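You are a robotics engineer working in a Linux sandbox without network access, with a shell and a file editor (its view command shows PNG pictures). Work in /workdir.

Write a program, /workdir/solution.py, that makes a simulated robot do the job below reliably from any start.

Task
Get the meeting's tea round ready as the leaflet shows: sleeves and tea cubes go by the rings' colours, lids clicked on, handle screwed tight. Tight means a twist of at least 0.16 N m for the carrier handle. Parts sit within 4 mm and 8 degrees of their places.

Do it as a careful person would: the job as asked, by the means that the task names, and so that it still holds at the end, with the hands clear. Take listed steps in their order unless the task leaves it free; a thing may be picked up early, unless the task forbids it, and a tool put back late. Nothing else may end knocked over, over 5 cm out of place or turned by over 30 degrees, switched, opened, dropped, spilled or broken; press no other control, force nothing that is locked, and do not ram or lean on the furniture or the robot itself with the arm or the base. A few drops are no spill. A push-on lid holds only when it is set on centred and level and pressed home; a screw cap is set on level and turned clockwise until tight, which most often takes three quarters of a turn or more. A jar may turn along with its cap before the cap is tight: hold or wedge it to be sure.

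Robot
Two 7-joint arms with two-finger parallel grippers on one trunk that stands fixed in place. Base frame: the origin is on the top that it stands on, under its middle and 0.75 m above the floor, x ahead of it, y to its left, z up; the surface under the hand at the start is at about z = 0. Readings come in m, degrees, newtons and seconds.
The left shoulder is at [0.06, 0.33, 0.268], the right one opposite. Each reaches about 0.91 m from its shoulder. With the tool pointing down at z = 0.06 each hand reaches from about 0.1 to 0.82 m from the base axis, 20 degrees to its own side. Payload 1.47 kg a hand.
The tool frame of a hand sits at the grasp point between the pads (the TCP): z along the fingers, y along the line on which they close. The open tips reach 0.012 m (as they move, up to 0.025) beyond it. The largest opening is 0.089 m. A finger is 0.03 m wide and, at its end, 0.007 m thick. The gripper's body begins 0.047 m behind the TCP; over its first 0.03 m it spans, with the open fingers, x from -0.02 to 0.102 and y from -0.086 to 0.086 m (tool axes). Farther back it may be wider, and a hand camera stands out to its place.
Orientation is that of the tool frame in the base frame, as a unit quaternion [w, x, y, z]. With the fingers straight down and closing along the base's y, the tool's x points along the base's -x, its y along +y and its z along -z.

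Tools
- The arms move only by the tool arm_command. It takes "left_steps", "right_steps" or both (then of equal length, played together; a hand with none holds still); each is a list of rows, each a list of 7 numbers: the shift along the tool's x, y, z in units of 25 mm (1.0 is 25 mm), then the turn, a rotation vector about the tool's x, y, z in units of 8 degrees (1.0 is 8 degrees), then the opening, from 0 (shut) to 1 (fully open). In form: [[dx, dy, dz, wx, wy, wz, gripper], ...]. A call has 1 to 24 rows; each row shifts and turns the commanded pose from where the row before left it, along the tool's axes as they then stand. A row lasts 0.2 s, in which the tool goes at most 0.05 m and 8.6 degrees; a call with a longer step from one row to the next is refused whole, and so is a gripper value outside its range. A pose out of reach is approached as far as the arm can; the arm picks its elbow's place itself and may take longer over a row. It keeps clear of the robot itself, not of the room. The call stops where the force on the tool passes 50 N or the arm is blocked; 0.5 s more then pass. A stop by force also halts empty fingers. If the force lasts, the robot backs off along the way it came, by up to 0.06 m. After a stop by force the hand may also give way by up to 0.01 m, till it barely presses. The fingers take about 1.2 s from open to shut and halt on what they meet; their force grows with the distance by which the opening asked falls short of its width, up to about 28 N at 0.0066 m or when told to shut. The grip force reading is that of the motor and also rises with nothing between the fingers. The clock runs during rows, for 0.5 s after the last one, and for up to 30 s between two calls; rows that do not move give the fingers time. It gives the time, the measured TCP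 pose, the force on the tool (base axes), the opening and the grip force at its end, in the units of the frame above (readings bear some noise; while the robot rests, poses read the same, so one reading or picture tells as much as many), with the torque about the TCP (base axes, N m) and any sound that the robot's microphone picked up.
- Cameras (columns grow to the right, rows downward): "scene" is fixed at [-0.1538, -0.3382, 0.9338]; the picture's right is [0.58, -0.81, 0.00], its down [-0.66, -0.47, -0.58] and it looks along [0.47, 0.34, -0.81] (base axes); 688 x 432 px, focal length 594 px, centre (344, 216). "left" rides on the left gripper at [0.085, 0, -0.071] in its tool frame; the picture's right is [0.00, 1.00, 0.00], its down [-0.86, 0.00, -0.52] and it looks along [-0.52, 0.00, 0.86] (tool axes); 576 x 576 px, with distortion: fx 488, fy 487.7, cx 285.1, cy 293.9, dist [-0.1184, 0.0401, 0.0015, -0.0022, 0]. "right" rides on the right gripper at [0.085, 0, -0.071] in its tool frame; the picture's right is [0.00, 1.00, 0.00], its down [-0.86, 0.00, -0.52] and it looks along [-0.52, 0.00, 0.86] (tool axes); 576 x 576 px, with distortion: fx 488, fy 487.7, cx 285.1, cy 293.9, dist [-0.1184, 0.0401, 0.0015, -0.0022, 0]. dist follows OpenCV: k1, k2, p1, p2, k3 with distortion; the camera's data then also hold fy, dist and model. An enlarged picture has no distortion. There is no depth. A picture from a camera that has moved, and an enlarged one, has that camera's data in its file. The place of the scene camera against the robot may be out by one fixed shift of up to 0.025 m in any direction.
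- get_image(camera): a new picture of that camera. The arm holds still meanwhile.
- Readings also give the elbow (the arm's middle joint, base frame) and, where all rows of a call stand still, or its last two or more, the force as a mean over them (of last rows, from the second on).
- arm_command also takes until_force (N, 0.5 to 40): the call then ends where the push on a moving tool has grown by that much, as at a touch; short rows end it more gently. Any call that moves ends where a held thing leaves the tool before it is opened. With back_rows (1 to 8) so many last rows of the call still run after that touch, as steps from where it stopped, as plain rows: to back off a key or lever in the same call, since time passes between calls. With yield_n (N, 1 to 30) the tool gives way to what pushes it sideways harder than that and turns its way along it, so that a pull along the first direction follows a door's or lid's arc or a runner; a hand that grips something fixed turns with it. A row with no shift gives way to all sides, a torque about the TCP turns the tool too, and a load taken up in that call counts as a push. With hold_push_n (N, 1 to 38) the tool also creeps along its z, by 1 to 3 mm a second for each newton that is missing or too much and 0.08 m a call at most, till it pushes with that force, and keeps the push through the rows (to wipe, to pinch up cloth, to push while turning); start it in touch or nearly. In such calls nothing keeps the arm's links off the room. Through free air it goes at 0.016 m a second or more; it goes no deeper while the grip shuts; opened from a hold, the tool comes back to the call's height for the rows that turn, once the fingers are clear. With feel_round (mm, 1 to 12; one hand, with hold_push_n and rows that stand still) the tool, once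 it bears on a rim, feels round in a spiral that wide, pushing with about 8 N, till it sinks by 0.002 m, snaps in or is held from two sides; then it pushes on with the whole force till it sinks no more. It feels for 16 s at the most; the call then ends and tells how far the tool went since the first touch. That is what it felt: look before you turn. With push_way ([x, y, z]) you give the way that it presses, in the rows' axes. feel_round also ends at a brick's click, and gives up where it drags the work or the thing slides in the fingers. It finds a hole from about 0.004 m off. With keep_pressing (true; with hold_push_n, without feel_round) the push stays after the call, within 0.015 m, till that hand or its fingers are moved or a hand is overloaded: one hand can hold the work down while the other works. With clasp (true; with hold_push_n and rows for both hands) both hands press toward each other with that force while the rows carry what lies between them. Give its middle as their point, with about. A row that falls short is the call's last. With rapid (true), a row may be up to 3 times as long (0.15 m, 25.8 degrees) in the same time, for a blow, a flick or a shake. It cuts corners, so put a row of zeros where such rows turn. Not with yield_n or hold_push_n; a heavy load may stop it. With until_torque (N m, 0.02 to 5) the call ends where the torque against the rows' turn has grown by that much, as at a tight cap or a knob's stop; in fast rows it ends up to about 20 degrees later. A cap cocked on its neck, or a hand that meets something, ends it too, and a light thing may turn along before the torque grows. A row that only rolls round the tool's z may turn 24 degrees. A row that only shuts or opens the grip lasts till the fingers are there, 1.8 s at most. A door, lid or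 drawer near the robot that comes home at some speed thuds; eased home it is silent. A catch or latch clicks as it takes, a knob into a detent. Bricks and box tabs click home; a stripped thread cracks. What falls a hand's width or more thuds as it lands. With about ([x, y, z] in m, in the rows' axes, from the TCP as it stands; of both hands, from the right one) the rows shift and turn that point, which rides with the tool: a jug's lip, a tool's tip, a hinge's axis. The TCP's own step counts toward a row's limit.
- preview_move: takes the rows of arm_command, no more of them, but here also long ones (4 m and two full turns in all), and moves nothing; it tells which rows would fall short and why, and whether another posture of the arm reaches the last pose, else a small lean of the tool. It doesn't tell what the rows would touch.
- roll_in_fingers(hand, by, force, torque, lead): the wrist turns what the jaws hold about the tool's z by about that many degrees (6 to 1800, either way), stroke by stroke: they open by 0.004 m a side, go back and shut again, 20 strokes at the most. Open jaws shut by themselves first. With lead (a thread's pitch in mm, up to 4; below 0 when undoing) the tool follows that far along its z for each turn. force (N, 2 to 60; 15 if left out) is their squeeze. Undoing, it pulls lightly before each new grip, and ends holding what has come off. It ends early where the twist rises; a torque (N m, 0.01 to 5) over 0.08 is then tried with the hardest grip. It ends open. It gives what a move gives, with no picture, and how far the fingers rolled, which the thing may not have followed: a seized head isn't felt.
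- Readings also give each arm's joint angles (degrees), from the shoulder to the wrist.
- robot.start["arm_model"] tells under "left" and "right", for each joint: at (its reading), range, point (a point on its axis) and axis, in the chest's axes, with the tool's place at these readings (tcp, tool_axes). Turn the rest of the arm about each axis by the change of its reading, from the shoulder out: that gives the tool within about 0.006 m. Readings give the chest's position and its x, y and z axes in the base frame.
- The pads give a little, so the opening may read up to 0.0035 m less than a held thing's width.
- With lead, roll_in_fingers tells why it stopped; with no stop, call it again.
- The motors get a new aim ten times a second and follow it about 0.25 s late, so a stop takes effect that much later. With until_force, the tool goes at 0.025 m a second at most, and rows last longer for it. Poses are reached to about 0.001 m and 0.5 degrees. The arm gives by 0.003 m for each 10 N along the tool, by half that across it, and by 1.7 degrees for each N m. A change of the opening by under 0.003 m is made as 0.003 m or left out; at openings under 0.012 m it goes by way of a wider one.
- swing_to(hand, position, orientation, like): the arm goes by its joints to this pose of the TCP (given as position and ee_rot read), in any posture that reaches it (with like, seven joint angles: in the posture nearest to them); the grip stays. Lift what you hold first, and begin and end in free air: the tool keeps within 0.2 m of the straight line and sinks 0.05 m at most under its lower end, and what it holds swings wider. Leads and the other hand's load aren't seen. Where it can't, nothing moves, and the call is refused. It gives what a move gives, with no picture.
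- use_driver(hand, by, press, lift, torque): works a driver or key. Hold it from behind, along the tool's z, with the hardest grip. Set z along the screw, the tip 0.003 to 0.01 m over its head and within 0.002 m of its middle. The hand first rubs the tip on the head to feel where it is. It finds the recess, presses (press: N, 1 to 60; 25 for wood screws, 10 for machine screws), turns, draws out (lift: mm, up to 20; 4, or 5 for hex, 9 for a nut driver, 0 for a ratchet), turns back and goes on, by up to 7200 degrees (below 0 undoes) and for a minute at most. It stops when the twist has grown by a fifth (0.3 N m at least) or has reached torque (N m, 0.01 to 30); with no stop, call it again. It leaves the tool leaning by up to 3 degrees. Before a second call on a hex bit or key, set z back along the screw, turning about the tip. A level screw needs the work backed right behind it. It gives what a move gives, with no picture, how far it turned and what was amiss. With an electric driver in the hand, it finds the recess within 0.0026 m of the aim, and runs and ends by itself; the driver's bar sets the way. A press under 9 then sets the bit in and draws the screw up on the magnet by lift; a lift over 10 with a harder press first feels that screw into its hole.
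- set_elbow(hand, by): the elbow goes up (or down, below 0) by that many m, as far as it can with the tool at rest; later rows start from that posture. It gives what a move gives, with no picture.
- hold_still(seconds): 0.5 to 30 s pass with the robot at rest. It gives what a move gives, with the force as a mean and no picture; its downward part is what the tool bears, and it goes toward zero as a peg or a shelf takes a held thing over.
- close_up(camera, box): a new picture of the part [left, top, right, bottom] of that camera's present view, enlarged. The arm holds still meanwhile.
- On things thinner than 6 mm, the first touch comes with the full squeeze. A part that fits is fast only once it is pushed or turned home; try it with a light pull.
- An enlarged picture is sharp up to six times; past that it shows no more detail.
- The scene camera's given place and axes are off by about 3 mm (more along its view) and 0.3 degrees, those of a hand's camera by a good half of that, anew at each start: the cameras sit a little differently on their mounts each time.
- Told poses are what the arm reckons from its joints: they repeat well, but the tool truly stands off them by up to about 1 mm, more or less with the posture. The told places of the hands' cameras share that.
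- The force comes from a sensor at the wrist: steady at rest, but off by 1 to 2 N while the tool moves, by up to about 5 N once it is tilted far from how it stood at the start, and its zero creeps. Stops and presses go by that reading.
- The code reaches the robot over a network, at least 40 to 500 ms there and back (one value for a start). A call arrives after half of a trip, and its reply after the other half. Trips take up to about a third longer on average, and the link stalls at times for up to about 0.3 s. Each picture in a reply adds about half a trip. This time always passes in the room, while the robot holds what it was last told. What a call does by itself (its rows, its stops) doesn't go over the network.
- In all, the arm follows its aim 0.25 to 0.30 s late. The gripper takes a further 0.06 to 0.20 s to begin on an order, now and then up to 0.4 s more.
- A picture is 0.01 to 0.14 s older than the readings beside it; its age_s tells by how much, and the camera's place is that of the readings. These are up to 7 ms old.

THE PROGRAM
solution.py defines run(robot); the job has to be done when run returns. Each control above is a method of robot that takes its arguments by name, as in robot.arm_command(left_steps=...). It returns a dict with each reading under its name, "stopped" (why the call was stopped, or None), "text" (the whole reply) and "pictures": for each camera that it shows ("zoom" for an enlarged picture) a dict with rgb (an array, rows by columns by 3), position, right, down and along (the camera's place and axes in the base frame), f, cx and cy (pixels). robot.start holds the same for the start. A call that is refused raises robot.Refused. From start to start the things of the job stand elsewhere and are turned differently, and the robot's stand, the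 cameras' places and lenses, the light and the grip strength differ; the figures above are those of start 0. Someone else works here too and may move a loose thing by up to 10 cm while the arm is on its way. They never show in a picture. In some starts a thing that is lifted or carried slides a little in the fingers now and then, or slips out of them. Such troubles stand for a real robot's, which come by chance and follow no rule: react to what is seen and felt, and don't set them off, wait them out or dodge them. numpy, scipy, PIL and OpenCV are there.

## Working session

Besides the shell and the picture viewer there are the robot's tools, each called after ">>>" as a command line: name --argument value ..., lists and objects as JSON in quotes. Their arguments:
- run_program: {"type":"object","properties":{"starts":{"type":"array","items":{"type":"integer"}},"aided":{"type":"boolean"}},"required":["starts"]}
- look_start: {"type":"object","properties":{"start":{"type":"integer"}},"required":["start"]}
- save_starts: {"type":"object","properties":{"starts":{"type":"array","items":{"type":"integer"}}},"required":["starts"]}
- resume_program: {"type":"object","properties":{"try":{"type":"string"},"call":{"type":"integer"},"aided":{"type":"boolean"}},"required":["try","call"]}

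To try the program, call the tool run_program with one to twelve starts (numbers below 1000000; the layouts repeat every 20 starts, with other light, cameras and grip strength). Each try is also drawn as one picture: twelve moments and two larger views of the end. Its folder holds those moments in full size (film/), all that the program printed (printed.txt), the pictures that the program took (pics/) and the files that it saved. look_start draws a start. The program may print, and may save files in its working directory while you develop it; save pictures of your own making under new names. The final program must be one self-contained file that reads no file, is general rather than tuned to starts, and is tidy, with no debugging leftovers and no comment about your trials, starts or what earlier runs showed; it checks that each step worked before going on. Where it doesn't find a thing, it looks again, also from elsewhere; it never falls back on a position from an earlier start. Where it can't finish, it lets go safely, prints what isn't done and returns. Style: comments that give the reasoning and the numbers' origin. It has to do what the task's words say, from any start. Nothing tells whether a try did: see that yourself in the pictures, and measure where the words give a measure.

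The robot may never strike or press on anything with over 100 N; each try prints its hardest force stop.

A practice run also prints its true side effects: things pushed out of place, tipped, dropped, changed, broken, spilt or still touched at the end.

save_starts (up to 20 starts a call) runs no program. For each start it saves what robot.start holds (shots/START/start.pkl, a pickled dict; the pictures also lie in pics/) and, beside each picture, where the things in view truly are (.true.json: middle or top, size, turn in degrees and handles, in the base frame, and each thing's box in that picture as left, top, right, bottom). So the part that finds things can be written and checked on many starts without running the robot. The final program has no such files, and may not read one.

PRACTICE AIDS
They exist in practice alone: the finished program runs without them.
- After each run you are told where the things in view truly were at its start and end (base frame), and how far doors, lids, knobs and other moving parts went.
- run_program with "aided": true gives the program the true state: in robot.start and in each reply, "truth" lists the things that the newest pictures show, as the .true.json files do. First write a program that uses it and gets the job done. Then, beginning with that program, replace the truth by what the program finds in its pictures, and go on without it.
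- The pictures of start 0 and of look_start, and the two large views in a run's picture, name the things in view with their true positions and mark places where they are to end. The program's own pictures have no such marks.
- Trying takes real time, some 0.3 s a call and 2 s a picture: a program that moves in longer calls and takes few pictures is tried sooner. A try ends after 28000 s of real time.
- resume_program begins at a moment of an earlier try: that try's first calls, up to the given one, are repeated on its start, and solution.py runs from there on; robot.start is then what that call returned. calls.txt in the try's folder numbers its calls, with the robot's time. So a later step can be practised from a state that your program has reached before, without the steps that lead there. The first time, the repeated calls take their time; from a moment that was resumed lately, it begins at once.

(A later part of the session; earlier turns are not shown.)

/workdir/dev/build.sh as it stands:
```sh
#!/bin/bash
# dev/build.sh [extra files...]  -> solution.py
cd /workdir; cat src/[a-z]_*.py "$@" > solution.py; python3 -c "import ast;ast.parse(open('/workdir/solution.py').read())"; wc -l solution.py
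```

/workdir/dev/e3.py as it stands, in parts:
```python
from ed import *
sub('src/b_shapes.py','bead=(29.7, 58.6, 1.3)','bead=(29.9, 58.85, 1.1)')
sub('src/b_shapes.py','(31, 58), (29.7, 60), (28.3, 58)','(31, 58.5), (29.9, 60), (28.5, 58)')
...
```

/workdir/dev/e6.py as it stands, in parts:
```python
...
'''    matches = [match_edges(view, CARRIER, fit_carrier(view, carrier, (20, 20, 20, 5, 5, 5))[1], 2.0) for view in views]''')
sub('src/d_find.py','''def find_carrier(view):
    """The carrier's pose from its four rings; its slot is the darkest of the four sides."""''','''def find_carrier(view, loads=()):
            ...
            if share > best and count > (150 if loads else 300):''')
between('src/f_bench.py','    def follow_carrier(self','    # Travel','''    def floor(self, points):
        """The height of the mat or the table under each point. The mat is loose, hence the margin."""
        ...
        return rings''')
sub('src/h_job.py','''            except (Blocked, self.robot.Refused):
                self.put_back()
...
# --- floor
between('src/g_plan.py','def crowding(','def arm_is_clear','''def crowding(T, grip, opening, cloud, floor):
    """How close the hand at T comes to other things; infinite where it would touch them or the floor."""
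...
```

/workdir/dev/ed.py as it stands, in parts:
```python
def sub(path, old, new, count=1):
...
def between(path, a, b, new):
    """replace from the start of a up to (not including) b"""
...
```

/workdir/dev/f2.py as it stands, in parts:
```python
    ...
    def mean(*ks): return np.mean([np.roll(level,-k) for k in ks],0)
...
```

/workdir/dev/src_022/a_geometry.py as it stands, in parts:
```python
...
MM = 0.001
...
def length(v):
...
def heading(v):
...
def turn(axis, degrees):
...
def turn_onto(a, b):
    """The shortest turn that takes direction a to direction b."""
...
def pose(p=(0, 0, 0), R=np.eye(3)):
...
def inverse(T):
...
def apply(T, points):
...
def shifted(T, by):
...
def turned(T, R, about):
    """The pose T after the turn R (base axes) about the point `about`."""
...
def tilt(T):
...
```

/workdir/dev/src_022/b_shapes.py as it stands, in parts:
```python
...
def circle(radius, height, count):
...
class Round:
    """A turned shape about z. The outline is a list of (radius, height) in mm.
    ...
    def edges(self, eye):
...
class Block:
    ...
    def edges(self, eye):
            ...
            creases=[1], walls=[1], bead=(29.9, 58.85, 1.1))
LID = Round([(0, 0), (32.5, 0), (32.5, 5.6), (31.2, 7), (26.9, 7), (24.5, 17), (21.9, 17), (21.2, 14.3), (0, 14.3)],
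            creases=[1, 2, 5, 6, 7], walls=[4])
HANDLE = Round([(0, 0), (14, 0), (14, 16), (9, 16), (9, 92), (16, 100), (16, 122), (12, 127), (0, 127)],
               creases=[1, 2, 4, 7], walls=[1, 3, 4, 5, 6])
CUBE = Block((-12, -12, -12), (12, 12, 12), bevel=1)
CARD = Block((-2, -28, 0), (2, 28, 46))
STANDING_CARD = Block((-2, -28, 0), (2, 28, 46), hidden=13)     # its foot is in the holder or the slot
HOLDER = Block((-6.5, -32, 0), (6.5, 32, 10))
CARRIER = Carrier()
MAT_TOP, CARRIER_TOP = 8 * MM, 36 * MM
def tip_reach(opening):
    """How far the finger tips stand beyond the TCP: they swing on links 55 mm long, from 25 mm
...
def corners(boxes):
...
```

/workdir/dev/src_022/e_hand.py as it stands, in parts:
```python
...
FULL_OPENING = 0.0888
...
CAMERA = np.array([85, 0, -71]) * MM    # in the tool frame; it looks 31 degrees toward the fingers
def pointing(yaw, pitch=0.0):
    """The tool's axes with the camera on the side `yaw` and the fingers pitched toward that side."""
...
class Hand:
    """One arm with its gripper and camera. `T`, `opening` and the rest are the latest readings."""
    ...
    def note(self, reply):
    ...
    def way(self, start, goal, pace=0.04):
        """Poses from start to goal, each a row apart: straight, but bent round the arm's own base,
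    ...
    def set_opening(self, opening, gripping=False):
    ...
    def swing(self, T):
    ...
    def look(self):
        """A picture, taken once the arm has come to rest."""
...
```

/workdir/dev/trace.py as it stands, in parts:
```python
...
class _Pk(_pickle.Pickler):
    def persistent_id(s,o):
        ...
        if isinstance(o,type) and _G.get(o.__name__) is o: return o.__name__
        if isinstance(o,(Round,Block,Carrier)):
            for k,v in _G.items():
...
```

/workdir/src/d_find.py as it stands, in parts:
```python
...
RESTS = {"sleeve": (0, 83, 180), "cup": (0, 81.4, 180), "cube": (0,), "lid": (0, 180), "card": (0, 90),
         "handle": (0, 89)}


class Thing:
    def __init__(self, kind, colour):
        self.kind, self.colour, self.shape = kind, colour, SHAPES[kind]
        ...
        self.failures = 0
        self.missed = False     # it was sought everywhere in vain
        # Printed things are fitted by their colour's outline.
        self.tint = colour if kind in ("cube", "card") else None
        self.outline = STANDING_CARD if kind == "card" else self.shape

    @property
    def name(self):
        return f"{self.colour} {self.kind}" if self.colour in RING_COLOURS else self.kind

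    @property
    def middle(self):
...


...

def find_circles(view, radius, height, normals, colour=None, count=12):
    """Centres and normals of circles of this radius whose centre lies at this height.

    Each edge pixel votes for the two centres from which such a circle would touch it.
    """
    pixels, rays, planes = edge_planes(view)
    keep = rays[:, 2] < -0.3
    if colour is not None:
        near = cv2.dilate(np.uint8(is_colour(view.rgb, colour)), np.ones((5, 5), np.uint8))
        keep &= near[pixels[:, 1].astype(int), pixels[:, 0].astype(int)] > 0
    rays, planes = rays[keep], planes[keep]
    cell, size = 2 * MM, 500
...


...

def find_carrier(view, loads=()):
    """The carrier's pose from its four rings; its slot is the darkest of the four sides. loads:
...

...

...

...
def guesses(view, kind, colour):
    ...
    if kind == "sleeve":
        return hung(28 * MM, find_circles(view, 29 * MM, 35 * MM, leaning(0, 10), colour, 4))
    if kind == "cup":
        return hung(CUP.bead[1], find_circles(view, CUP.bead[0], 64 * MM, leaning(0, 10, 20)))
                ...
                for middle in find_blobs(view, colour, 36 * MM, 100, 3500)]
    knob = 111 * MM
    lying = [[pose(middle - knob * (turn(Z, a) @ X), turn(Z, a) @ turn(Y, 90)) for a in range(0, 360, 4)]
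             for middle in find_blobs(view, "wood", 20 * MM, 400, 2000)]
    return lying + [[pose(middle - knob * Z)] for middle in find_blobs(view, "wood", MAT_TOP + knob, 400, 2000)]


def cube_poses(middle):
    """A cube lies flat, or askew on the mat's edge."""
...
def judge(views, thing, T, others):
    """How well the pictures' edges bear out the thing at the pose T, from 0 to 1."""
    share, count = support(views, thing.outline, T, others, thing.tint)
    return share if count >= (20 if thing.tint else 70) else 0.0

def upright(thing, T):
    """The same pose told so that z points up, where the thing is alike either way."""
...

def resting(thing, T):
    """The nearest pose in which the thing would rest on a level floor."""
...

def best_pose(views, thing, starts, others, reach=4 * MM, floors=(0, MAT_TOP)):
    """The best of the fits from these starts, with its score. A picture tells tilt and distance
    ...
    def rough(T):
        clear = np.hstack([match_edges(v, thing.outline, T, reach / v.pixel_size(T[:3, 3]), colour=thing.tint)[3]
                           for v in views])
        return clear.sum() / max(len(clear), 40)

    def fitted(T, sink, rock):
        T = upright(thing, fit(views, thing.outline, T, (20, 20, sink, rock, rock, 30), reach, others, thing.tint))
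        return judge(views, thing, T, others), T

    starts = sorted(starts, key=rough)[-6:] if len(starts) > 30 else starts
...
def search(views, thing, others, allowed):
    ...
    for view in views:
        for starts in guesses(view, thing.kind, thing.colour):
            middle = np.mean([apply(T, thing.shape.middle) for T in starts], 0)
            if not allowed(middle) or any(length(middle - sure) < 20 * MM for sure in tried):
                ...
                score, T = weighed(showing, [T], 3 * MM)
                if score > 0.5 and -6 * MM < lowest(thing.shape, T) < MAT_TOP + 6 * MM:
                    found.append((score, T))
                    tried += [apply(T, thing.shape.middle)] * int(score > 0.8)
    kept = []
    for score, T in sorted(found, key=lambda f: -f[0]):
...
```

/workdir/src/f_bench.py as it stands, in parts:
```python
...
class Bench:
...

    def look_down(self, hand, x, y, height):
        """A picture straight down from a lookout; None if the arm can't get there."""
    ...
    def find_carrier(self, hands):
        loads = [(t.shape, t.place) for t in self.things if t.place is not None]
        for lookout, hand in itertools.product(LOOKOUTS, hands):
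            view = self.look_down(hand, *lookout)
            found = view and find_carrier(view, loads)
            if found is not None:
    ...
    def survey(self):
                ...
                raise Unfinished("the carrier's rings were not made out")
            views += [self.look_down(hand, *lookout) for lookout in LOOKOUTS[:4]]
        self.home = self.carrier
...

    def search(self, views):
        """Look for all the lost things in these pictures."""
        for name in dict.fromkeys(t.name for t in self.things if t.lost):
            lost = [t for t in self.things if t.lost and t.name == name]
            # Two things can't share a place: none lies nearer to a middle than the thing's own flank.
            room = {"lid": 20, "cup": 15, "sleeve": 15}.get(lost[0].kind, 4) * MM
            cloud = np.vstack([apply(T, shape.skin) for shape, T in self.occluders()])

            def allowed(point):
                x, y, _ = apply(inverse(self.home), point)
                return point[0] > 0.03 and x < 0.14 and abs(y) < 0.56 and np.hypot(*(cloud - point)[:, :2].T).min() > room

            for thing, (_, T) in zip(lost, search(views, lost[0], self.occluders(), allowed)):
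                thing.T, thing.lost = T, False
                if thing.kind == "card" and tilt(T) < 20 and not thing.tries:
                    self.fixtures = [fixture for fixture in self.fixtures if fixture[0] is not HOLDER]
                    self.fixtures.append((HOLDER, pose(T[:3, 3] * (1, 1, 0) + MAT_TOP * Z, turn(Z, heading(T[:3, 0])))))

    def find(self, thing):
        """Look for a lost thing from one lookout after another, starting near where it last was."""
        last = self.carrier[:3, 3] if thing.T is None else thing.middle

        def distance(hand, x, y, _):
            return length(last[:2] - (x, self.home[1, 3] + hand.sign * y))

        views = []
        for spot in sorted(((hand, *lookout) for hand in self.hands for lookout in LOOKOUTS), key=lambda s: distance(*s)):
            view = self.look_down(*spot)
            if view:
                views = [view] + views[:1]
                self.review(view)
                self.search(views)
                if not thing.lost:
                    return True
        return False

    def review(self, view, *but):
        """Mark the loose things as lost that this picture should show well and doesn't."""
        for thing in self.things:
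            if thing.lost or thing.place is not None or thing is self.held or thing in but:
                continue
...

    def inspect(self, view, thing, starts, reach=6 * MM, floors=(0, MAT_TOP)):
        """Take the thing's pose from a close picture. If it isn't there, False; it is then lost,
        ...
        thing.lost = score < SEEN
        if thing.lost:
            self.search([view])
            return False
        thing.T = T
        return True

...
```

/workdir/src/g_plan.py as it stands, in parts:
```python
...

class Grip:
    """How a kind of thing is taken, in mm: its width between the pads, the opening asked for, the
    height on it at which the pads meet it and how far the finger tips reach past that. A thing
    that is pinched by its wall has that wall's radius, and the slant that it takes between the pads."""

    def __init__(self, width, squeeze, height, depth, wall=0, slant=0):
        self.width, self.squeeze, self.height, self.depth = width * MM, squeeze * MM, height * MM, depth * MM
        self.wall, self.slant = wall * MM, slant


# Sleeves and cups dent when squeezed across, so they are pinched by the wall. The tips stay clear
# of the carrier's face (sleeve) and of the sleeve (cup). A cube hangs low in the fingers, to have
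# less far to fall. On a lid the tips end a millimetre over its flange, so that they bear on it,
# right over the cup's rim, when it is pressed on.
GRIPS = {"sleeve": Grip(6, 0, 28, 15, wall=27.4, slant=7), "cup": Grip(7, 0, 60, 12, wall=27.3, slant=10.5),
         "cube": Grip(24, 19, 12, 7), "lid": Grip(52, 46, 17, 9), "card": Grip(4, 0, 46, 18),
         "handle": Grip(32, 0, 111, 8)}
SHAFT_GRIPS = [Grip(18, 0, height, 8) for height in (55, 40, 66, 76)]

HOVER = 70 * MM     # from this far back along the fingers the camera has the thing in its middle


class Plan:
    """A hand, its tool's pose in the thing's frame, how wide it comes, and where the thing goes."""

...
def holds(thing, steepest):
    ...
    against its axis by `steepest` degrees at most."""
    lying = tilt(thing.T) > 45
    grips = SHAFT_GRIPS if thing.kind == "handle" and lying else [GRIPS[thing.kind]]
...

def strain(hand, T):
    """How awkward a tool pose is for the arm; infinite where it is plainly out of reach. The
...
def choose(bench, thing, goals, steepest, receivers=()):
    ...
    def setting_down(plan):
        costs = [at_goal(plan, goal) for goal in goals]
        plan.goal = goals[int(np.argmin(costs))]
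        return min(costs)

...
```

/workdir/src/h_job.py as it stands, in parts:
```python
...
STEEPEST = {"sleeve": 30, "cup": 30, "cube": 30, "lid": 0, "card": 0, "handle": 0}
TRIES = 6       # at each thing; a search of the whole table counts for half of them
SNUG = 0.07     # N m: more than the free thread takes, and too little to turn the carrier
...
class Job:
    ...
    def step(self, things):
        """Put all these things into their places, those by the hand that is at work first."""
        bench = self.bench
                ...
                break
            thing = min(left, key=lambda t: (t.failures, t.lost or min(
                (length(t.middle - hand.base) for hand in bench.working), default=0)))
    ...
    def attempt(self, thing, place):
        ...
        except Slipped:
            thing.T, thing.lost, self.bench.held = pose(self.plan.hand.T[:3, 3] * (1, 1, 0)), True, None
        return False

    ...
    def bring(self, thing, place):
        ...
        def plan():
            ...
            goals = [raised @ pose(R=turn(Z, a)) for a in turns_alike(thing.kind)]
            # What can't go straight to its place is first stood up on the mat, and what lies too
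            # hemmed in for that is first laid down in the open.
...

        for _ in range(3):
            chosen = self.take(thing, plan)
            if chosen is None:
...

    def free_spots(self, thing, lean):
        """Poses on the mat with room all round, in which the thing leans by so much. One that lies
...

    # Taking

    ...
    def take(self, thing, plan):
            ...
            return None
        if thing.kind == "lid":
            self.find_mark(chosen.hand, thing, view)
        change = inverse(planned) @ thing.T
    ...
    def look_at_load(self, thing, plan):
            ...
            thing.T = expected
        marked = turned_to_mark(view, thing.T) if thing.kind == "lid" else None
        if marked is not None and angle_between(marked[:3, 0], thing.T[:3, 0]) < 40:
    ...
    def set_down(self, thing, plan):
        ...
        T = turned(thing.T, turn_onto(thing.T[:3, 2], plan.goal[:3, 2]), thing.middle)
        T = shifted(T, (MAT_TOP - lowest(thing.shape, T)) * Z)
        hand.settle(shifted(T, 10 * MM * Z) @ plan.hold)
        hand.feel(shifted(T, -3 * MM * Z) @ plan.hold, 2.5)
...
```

```bash
cd /workdir/dev && cat > e7.py <<'E'
from ed import *
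import re
# ---------------- shapes
between('src/b_shapes.py','LID = Round(','HANDLE = ','''LID = Round([(0, 13), (23, 13), (25.4, 5), (31, 5), (31, 0), (32.5, 0), (32.5, 5.6), (31.2, 7), (26.9, 7), (24.5, 17),
             (21.9, 17), (21.2, 14.3), (0, 14.3)], creases=[2, 5, 6, 9, 10, 11], walls=[8])
''')
# ---------------- finding
between('src/d_find.py','''        self.missed = False''','''    @property
    def name''','''        self.missed = False     # it was sought everywhere in vain
        self.fallen = False     # it may lie any way up, and on top of other things
        self.refuted = []       # where it seemed to have fallen to, till it was looked at from close by
        # Printed things are fitted by their colour's outline.
        self.tint = colour if kind in ("cube", "card") else None

    def outline(self, T):
        return STANDING_CARD if self.kind == "card" and tilt(T) < 20 else self.shape

''')
sub('src/d_find.py','''def find_circles(view, radius, height, normals, colour=None, count=12):
    """Centres and normals of circles of this radius whose centre lies at this height.

    Each edge pixel votes for the two centres from which such a circle would touch it.
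    """
    pixels, rays, planes = edge_planes(view)
    keep = rays[:, 2] < -0.3
    if colour is not None:
        near = cv2.dilate(np.uint8(is_colour(view.rgb, colour)), np.ones((5, 5), np.uint8))
        keep &= near[pixels[:, 1].astype(int), pixels[:, 0].astype(int)] > 0
''','''def find_circles(view, radius, height, normals, within=None, count=12):
    """Centres and normals of circles of this radius whose centre lies at this height.

    Each edge pixel within the mask votes for the two centres from which such a circle would touch it.
    """
    pixels, rays, planes = edge_planes(view)
    keep = rays[:, 2] < -0.3
    if within is not None:
        keep &= within[pixels[:, 1].astype(int), pixels[:, 0].astype(int)] > 0
''')
sub('src/d_find.py','''        return hung(28 * MM, find_circles(view, 29 * MM, 35 * MM, leaning(0, 10), colour, 4))
''','''        coloured = cv2.dilate(np.uint8(is_colour(view.rgb, colour)), np.ones((5, 5), np.uint8))
        return hung(28 * MM, find_circles(view, 29 * MM, 35 * MM, leaning(0, 10), coloured, 4))
''')
sub('src/d_find.py','''def cube_poses(middle):''','''def unexplained(view, others):
    """A mask of the pixels that lie on no edge of the known things."""
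    mask = np.ones(view.rgb.shape[:2], np.uint8)
    for shape, T in others:
        if shape is CARRIER or shape in SHAPES.values():
            points = apply(T, shape.edges(apply(inverse(T), view.eye))[0])
            for column, row in view.project(points[view.sees(points, others)]):
                cv2.circle(mask, (round(column), round(row)), 3, 0, -1)
    return mask


def find_patches(view, colour, mask, count=3):
    """The pixels round which a colour lies thickest, whatever else of that colour touches it."""
    dense = cv2.GaussianBlur(np.float32(is_colour(view.rgb, colour) * mask), (0, 0), 12)
    peaks = np.argwhere((dense == cv2.dilate(dense, np.ones((21, 21), np.uint8))) & (dense > 0.25))
    return [p[::-1] for p in sorted(peaks, key=lambda p: -dense[tuple(p)])[:count]]


def wild_guesses(view, thing, others):
    """Guesses for a thing that has fallen: any way up, and at any height from the mat to the lids."""
    mask, heights = unexplained(view, others), np.array([16, 42, 68, 94]) * MM
    if thing.kind in WIDEST:
        radius, rim = np.array(WIDEST[thing.kind]) * MM
        return [[pose(centre - rim * up, turn_onto(Z, up)) for up in (normal, -normal)] for height in heights
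                for centre, normal in find_circles(view, radius, height, leaning(*range(0, 80, 12)), mask, 3)]
    if thing.kind == "cube":
        turns, patch = [T[:3, :3] for T in cube_poses(np.zeros(3))], CUBE.middle
    elif thing.kind == "card":
        turns = [turn(Z, a) @ turn(Y, lean) @ turn(X, edge)
                 for a in range(0, 360, 15) for lean in (10, 30, 50, 70, 90) for edge in (0, 90)]
        patch = CARD.middle
    else:
        turns, patch = [turn(Z, a) @ turn(Y, lean) for a in range(0, 360, 6) for lean in range(0, 121, 15)], KNOB
    return [[pose(view.at_height(pixel, height)[0] - R @ patch, R) for R in turns]
            for pixel in find_patches(view, thing.colour or "wood", mask) for height in heights]


def cube_poses(middle):''')
sub('src/d_find.py','''    knob = 111 * MM
    lying = [[pose(middle - knob * (turn(Z, a) @ X), turn(Z, a) @ turn(Y, 90)) for a in range(0, 360, 4)]
             for middle in find_blobs(view, "wood", 20 * MM, 400, 2000)]
    return lying + [[pose(middle - knob * Z)] for middle in find_blobs(view, "wood", MAT_TOP + knob, 400, 2000)]
''','''    turns = [turn(Z, a) @ turn(Y, 90) for a in range(0, 360, 4)]
    lying = [[pose(knob - R @ KNOB, R) for R in turns] for knob in find_blobs(view, "wood", 20 * MM, 400, 2000)]
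    return lying + [[pose(knob - KNOB)] for knob in find_blobs(view, "wood", MAT_TOP + KNOB[2], 400, 2000)]
''')
sub('src/d_find.py','''         "handle": (0, 89)}
''','''         "handle": (0, 89)}
WIDEST = {"sleeve": (29, 28), "cup": (29.9, 59), "lid": (32.5, 3)}      # radius and height of that circle, mm
KNOB = 111 * MM * Z         # the middle of the handle's wooden knob
FLOORS = CARRIER_TOP, 0, MAT_TOP
''')
between('src/d_find.py','def upright(thing, T):','def resting(','''def upright(view, thing, T):
    """The same pose told the right way up, where the thing's outline is alike either way. The
    card has a dark line of print 10 mm from its top, and none at its foot."""
    if thing.kind == "cube":
        up = max((side * axis for axis in (X, Y, Z) for side in (-1, 1)), key=lambda axis: T[2, :3] @ axis)
        return T @ pose(R=turn_onto(Z, up))
    if thing.kind == "card" and tilt(T) > 45:
        face = 2 * np.sign(apply(inverse(T), view.eye)[0])
        bands = (np.array(list(itertools.product([face], range(-20, 21), (z - 1, z + 1)))) * MM for z in (36, 10))
        top, foot = (view.sample(view.rgb, view.project(apply(T, band))).mean() for band in bands)
        return T @ turned(np.eye(4), turn(X, 180 * (top > foot)), CARD.middle)
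    return T


''')
sub('src/d_find.py','reach=4 * MM, floors=(0, MAT_TOP)):','reach=4 * MM, floors=FLOORS):')
sub('src/f_bench.py','reach=6 * MM, floors=(0, MAT_TOP)):','reach=6 * MM, floors=FLOORS):')
sub('src/d_find.py','''        clear = np.hstack([match_edges(v, thing.outline, T, reach / v.pixel_size(T[:3, 3]), colour=thing.tint)[3]
                           for v in views])
''','''        clear = np.hstack([match_edges(v, thing.outline(T), T, reach / v.pixel_size(T[:3, 3]), colour=thing.tint)[3]
                           for v in views])
''')
sub('src/d_find.py','''        T = upright(thing, fit(views, thing.outline, T, (20, 20, sink, rock, rock, 30), reach, others, thing.tint))
        return judge(views, thing, T, others), T
''','''        T = fit(views, thing.outline(T), T, (20, 20, sink, rock, rock, 30), reach, others, thing.tint)
        return judge(views, thing, T, others), upright(views[0], thing, T)
''')
sub('src/d_find.py','support(views, thing.outline, T,','support(views, thing.outline(T), T,')
sub('src/d_find.py','''        for starts in guesses(view, thing.kind, thing.colour):
''','''        for starts in guesses(view, thing.kind, thing.colour) + (wild_guesses(view, thing, others) if thing.fallen else []):
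''')
sub('src/d_find.py','''                if score > 0.5 and -6 * MM < lowest(thing.shape, T) < MAT_TOP + 6 * MM:
                    found.append((score, T))
                    tried += [apply(T, thing.shape.middle)] * int(score > 0.8)
''','''                middle, highest = apply(T, thing.shape.middle), 0.1 if thing.fallen else MAT_TOP + 6 * MM
                if score > 0.5 and -6 * MM < lowest(thing.shape, T) < highest and allowed(middle):
                    found.append((score, T))
                    tried += [middle] * int(score > 0.8)
''')
# ---------------- bench
between('src/f_bench.py','    def look_down(self','    def find_carrier','''    def lookouts(self, hand):
        middle = 0 if self.home is None else self.home[1, 3]
        return [np.array([x, middle + hand.sign * y, height]) for x, y, height in LOOKOUTS]

    def look_down(self, hand, eye):
        """A picture straight down from there; None if the arm can't get there."""
        self.use(hand)
        self.rise(hand)
        if hand.asked < FULL_OPENING:
            hand.set_opening(FULL_OPENING)      # so that the fingers hide the least
        R = pointing(-hand.sign * 90, 31)
        return hand.look() if hand.swing(pose(eye - R @ CAMERA, R)) else None

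''')
sub('src/f_bench.py','''        for lookout, hand in itertools.product(LOOKOUTS, hands):
            view = self.look_down(hand, *lookout)
''','''        for k, hand in itertools.product(range(len(LOOKOUTS)), hands):
            view = self.look_down(hand, self.lookouts(hand)[k])
''')
sub('src/f_bench.py','[self.look_down(hand, *lookout) for lookout in LOOKOUTS[:4]]','[self.look_down(hand, eye) for eye in self.lookouts(hand)[:4]]')
between('src/f_bench.py','    def search(self, views):','    def review(self','''    def search(self, views):
        """Look for all the lost things in these pictures."""
        for name in dict.fromkeys(t.name for t in self.things if t.lost):
            lost = sorted((t for t in self.things if t.lost and t.name == name), key=lambda t: not t.fallen)
            for thing, (_, T) in zip(lost, search(views, lost[0], self.occluders(), self.room_for(lost[0]))):
                thing.T, thing.lost = T, False
                if thing.kind == "card" and tilt(T) < 20 and not thing.tries:
                    holder = pose([*T[:2, 3], MAT_TOP], turn(Z, heading(T[:3, 0])))
                    self.fixtures = [f for f in self.fixtures if f[0] is not HOLDER] + [(HOLDER, holder)]

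    def room_for(self, thing):
        """A test of whether the thing's middle may be at a point. Nothing else lies nearer to it
        than its own flank; but a fallen thing may be on or in anything, except its like."""
        if thing.fallen:
            taken = thing.refuted + [t.middle for t in self.things if t.kind == thing.kind and not t.lost]
            taken, room, axes = np.reshape(taken, (-1, 3)), 9 * MM, 3
        else:
            taken = np.vstack([apply(T, shape.skin) for shape, T in self.occluders()])
            room, axes = {"lid": 20, "cup": 15, "sleeve": 15}.get(thing.kind, 4) * MM, 2

        def allowed(point):
            x, y, _ = apply(inverse(self.home), point)
            within = point[0] > 0.03 and x < 0.14 and abs(y) < 0.56
            return within and np.linalg.norm((taken - point)[:, :axes], axis=1).min(initial=np.inf) > room

        return allowed

    def find(self, thing):
        """Look for a lost thing from one lookout after another, starting near where it last was.
        One that three pictures don't show may have fallen over. How high a fallen thing lies is
        told by two pictures."""
        last = self.carrier[:3, 3] if thing.T is None else thing.middle
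        spots = sorted(((hand, eye) for hand in self.hands for eye in self.lookouts(hand)),
                       key=lambda spot: length((spot[1] - last)[:2]))
        if thing.fallen:
            spots = [(spots[0][0], np.array([last[0], last[1] + aside, 0.37])) for aside in (-0.05, 0.05)] + spots
        views = []
        for view in filter(None, (self.look_down(*spot) for spot in spots)):
            views.insert(0, view)
            self.review(view)
            thing.fallen |= len(views) > 3
            if len(views) > 1 or not thing.fallen:
                self.search(views[:2])
            if not thing.lost:
                return True
        return False

''')
sub('src/f_bench.py','''        if thing.lost:
            self.search([view])
            return False
''','''        if thing.lost:
            self.search([view])
            thing.refuted += [thing.middle] * (thing.lost and thing.fallen)
            return False
''')
# ---------------- grips
between('src/g_plan.py','class Grip:','# Sleeves and cups dent','''class Grip:
    """How a kind of thing is taken, in mm: its width between the pads, the opening asked for, the
    height on it at which the pads meet it, how far the finger tips reach past that, and how far
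    aside of their middle line the pads meet it. A thing that is pinched by its wall has that
    wall's radius, and the slant that it takes between the pads. sides: the ways that the camera
    may face, where the thing isn't round."""

    def __init__(self, width, squeeze, height, depth, aside=0, wall=0, slant=0, sides=None):
        self.width, self.squeeze, self.height, self.depth = width * MM, squeeze * MM, height * MM, depth * MM
        self.aside, self.wall, self.slant, self.sides = aside * MM, wall * MM, slant, sides


''')
between('src/g_plan.py','GRIPS = {','HOVER = ','''GRIPS = {"sleeve": Grip(6, 0, 28, 15, wall=27.4, slant=7), "cup": Grip(7, 0, 60, 12, wall=27.3, slant=10.5),
         "cube": Grip(24, 19, 12, 7, sides=(0, 90, 180, 270)), "lid": Grip(52, 46, 17, 9),
         "card": Grip(4, 0, 46, 18, sides=(90, 270)), "handle": Grip(32, 0, 111, 8)}
# What lies is taken otherwise: the handle by its shaft, a lid across its flange, and the card,
# which stands only 4 mm high, across its edges with the pads' lower corners.
LYING_GRIPS = {"handle": [Grip(18, 0, height, 8) for height in (55, 40, 66, 76)],
               "lid": [GRIPS["lid"], Grip(65, 59, 3, 4, aside=6)],
               "card": [GRIPS["card"], Grip(56, 50, 30, 1, aside=14.5, sides=(0, 180))]}

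''')
between('src/g_plan.py','    lying = tilt(thing.T) > 45','def strain','''    lean = tilt(thing.T)
    grips = LYING_GRIPS.get(thing.kind, [GRIPS[thing.kind]]) if lean > 45 else [GRIPS[thing.kind]]
    pitches = (30, 38, 45, 52, 60, 75, 90, 105, 120) if lean > 45 else (0, 12, 20, 30)
    # Counted from the side from which the pads close along a level line.
    around = np.add.outer((0, 180), (0, -12, 12, -22, 22)).ravel() if 45 < lean < 160 else np.arange(0, 360, 15)
    for (rank, grip), pitch in itertools.product(enumerate(grips), [p for p in pitches if p <= steepest]):
        for side, forward, aside, wall, share in itertools.product(
                grip.sides or heading(thing.T[2, :3]) + around, {-pitch, pitch}, {-grip.aside, grip.aside},
                (-1, 1) if grip.wall else (0,), (1, 0.6, 0.3) if pitch and not grip.aside else (1,)):
            met = pose(grip.height * Z, pointing(side)) @ pose(wall * grip.wall * Y, turn(X, wall * grip.slant))
            back = pose((aside, 0, share * grip.depth - tip_reach(grip.width)))
            yield grip, met @ pose(R=turn(Y, forward)) @ back, 0.5 * rank + 3 * (1 - share) + pitch / 30


''')
sub('src/g_plan.py','''        costs = [at_goal(plan, goal) for goal in goals]
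        plan.goal = goals[int(np.argmin(costs))]
''','''        """What is to lie is spun about its axis so that the hand comes from above."""
        spin = pose(R=turn(Z, -heading(plan.hold[:3, 2])))
        ends = [goal @ spin if tilt(goal) > 45 else goal for goal in goals]
        costs = [at_goal(plan, goal) for goal in ends]
        plan.goal = ends[int(np.argmin(costs))]
''')
# ---------------- job
sub('src/h_job.py','''TRIES = 6 ''','''# What can't be stood up at one go is first put down with this lean, this high (mm) over the mat.
# A lid that is upside down is let go steeply enough to fall onto its flange.
LAID = {"handle": (89, 0), "lid": (60, 36)}
TRIES = 6 ''')
sub('src/h_job.py','''            thing = min(left, key=lambda t: (t.failures, t.lost or min(''','''            thing = min(left, key=lambda t: (t.failures - 2 * t.fallen, t.lost or min(''')
sub('src/h_job.py','''        """Put all these things into their places, those by the hand that is at work first."""''','''        """Put all these things into their places: first what has fallen, as it may lie on the
        others, then those by the hand that is at work."""''')
sub('src/h_job.py','''            thing.T, thing.lost, self.bench.held = pose(self.plan.hand.T[:3, 3] * (1, 1, 0)), True, None
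''','''            thing.T, self.bench.held = self.plan.hand.T @ inverse(self.plan.hold), None
            thing.lost, thing.fallen, thing.missed, thing.refuted = True, True, False, []
''')
between('src/h_job.py','''            # What can't go straight to its place''','''        for _ in range(3):
            chosen = self.take''','''            # What can't go straight to its place is first stood up on the mat.
            chosen = (choose(bench, thing, goals, STEEPEST[thing.kind], receivers)
                      or choose(bench, thing, self.free_spots(thing), 60))
            if chosen is None and tilt(thing.T) > 45 and thing.kind in LAID:
                return choose(bench, thing, self.free_spots(thing, *LAID[thing.kind]), 120)
            return chosen

        if thing.kind == "cube" and length(thing.middle - apply(bench.carrier, place[:3, 3])) < 15 * MM:
            # It has fallen into its own cup.
            hand, = bench.working
            if self.square_up(hand, thing, bench.carrier @ place) and misplaced(thing, bench.carrier @ place) < 0.8:
                thing.place = place
            return thing.place is not None
''')
between('src/h_job.py','    def free_spots(self','    # Taking','''    def free_spots(self, thing, lean=0, height=0):
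        """Poses at a height (mm) over the mat, with room all round, in which the thing leans by so
        much. A lying handle has its top toward the robot, from where a hand can best stand it up."""
        cloud = self.bench.cloud(thing)[:, :2]
        spots = sorted(apply(self.bench.home, MAT_SPOTS), key=lambda p: length(p - thing.middle))
        spots = [p for p in spots if np.linalg.norm(cloud - p[:2], axis=1).min() > 0.03 + thing.shape.size / 2][:6]
        turns = [turn(Z, a) @ turn(Y, lean) for a in (range(120, 241, 20) if lean > 80 else range(0, 360, 20))]
        poses = [pose(p - R @ thing.shape.middle, R) for p in spots for R in turns]
        return [shifted(T, (MAT_TOP + height * MM - lowest(thing.shape, T)) * Z) for T in poses]

''')
sub('src/h_job.py','''        T = shifted(T, (MAT_TOP - lowest(thing.shape, T)) * Z)
        hand.settle''','''        T = shifted(T, (lowest(thing.shape, plan.goal) - lowest(thing.shape, T)) * Z)
        hand.settle''')
sub('src/h_job.py','''        if thing.kind == "lid":
            self.find_mark''','''        if thing.kind == "lid" and tilt(thing.T) < 45:
            self.find_mark''')
sub('src/h_job.py','''        marked = turned_to_mark(view, thing.T) if thing.kind == "lid" else None''','''        marked = turned_to_mark(view, thing.T) if plan.grip is GRIPS["lid"] else None''')
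E
python3 e7.py && cd .. && dev/build.sh && python3 dev/names.py; cat dev/d1.py
```

```text
1895 solution.py
unused local edges across
unused local edges rings
unused local sample self
unused local residuals T
unused local white_balance face
unused local ring_colour ring
unused local guesses turns
unused local guesses knob
unused local hung rim
unused local hung centre
unused local wild_guesses radius
unused local wild_guesses rim
unused local wild_guesses turns
unused local wild_guesses patch
unused local wild_guesses centre
unused local wild_guesses pixel
unused local cube_poses middle
unused local resting side
unused local rough T
unused local step side
unused local way at
unused local bodies but
unused local rise self
unused local lookouts hand
unused local lookouts middle
unused local holds steepest
unused local setting_down spin
unused local run kind
unused local place_for alike
unused local plan raised
unused local free_spots height
unused local free_spots cloud
unused local free_spots turns
unused local look_at_load self
unused local aim plan
unused local lambda hand
unused local lower_cube self
unused local click_on self
undefined []
unused ['run']
unused methods []
long lines [828, 980, 1156, 1454]
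from v import *
M=pickle.load(open('/workdir/dev/mounts.pkl','rb'))
NAME={'sleeve':'sleeve','cup':'small tea cup','cube':'cube','lid':'lid','card':'card','handle':'handle'}
def world(s):
    S=survey(s); C=find_carrier(S['left'][0][3]); err=np.round((C-true_carrier(s))[:3,3]*1000),round(heading(C[:3,0]),1)
    vs=[]
    for h in S:
        g=white_balance(S[h][1],C)
        for v in S[h][0]+S[h][1]: v.adjust(M[s,h],g)
        vs+=S[h][0]
    C=true_carrier(s); others=[(CARRIER,C)]; things=[]
    for kind,colour,n in [('cup',None,4)]+[('sleeve',c,1) for c in RING_COLOURS]+[('card','orange',1),('handle',None,1)]+[('cube',c,1) for c in RING_COLOURS]+[('lid',None,4)]:
        cloud=np.vstack([apply(T,sh.skin) for sh,T in others])
        def allowed(p):
            l=apply(inverse(C),p); return p[0]>0.03 and l[0]<0.14 and abs(l[1])<0.56 and np.hypot(*(cloud-p)[:,:2].T).min()>{'lid':.02,'cup':.015,'sleeve':.015}.get(kind,.004)
        f=search(vs,Thing(kind,colour),others,allowed)
        for i,(sc,T) in enumerate(f):
            t=Thing(kind,colour); t.T=T; t.score=sc; t.extra=i>=n; things.append(t)
            if i<n: others.append((t.shape,T))
        if len(f)<n: print('   MISSING',kind,colour,len(f))
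    return vs,things,err,[ring_colour(S['left'][1],C,w)[0] for w in CARRIER.WELLS]
if __name__=='__main__':
  for s in map(int,sys.argv[1:]) if sys.argv[1:] else SURV:
    t0=time.time(); vs,things,err,rc=world(s); o=[]
    for t in things:
        c=[(length(np.array(u['centre'])-t.middle),u) for u in truth(s) if NAME[t.kind] in u['name'] and (t.colour not in RING_COLOURS or t.colour in u['name'])]
        d,u=min(c,key=lambda a:a[0]) if c else (9,None)
        ti=tilt(t.T)
        bad=t.extra or d>0.003 or t.score<0.62 or abs(ti-u['tilt']%90)>5
        if bad: o.append(f"{'X' if t.extra else ''}{t.name} {t.score:.2f} "+(f"d{d*1000:.1f} t{ti:.0f}/{u['tilt']}" if d<.02 else f"@{np.round(t.middle*1000).astype(int).tolist()} t{ti:.0f}"))
    print(s,'%.0fs'%(time.time()-t0),*err,''.join(rc),'|',' | '.join(o),flush=True)
```

```bash
cd /workdir && sed -i 's/if isinstance(o,(Round,Block,Carrier)):/if isinstance(o,Grip):\n            for k,v in GRIPS.items():\n                if v is o: return "grip:"+k\n        if isinstance(o,(Round,Block,Carrier)):/; s/def persistent_load(s,k): return _S\[.robot.\] if k==.robot. else _G\[k\]/def persistent_load(s,k): return _S["robot"] if k=="robot" else GRIPS[k[5:]] if k[:5]=="grip:" else _G[k]/' dev/trace.py && sed -i 's/return None if k==.robot. else globals()\[k\]/return None if k=="robot" else GRIPS[k[5:]] if k[:5]=="grip:" else globals()[k]/' dev/st.py && cat > dev/drop.py <<'E'

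# ---- dev: forced drops (not part of the solution)
_D={'in':None,'done':[],'rng':None,'kinds':('cube','lid','card','handle'),'from':0.35}
_cmd=Hand.command
def _command(h,poses,**o):
    k=_D['in']
    if k is None or not h.gripping: return _cmd(h,poses,**o)
    if len(poses)<=k: _D['in']-=len(poses); return _cmd(h,poses,**o)
    _D['in']=None
    poses=(poses+3*[poses[-1]])[:min(k+3,24)]
    rows=h.rows(poses)
    for r in rows[k:]: r[6]=min(1,(h.opening+.008)/FULL_OPENING)
    h.note(h.robot.arm_command(**{f'{h.side}_steps':rows}))
    P('DROP',_D['name'],'at',np.round(h.T[:3,3]*1000).astype(int).tolist()); h.gripping=False
    h.note(h.robot.hold_still(seconds=1)); raise Slipped
Hand.command=_command
_carry=Job.carry
def _carry2(j,t,plan,goal):
    if _D['rng'] is None: _D['rng']=np.random.default_rng(int(j.robot.start['left_position'][0]*1e5+j.bench.hands[0].mount[0,3]*1e7))
    h=plan.hand
    if t.kind in _D['kinds'] and t not in _D['done'] and length(apply(inverse(j.bench.carrier),goal[:3,3])[:2])<.11:
        _D['done'].append(t); _D['name']=t.name
        legs=j.bench.route(h,h.T,goal@plan.hold,h.opening,plan.load(t))
        n=sum(len(h.way(a,b)) for a,b in zip([h.T]+legs,legs))
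        _D['in']=max(1,int(n*_D['rng'].uniform(_D['from'],1)))
    try: return _carry(j,t,plan,goal)
    finally: _D['in']=None
Job.carry=_carry2
_step=Job.step
def _step2(j,things):
    _S['job']=j
    try: _step(j,things)
    except Unfinished as e: P('GAVE UP',e)
Job.step=_step2
_find=Bench.find; _ld=Bench.look_down
def _find2(b,t):
    _os.makedirs('states',exist_ok=True)
    with open(f"states/f{_S['call']}.pkl",'wb') as f: _Pk(f).dump(_S['job'])
    P('find',t.name,f"state f{_S['call']}"); _D['left']=4
    try: r=_find(b,t)
    finally: _D.pop('left')
    if not r: t.failures=TRIES
    return r
def _ld2(b,*a):
    if 'left' in _D:
        _D['left']-=1
        if _D['left']<0: return None
    return _ld(b,*a)
Bench.find=_find2; Bench.look_down=_ld2
TRIES=4
E
dev/build.sh dev/trace.py dev/drop.py; cd dev; timeout 550 python3 d1.py 7 16 9
```

```text
2054 solution.py
7 27s [1. 0. 0.] 0.0 byrg | handle 0.86 @[225, -5, 71] t0 | lid 0.83 @[347, -328, 16] t0 | Xlid 0.54 @[359, -167, 6] t4 | Xlid 0.52 @[455, -107, 8] t0
16 32s [ 2. -1.  0.] 0.0 byrg | handle 0.86 @[71, -101, 15] t89 | lid 0.80 d3.7 t4/11 | lid 0.74 @[332, -456, 16] t0
9 30s [-0. -0.  0.] 0.0 byrg | handle 0.93 @[227, -23, 23] t89 | lid 0.94 @[362, -256, 16] t0 | lid 0.82 d6.5 t0/11
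```

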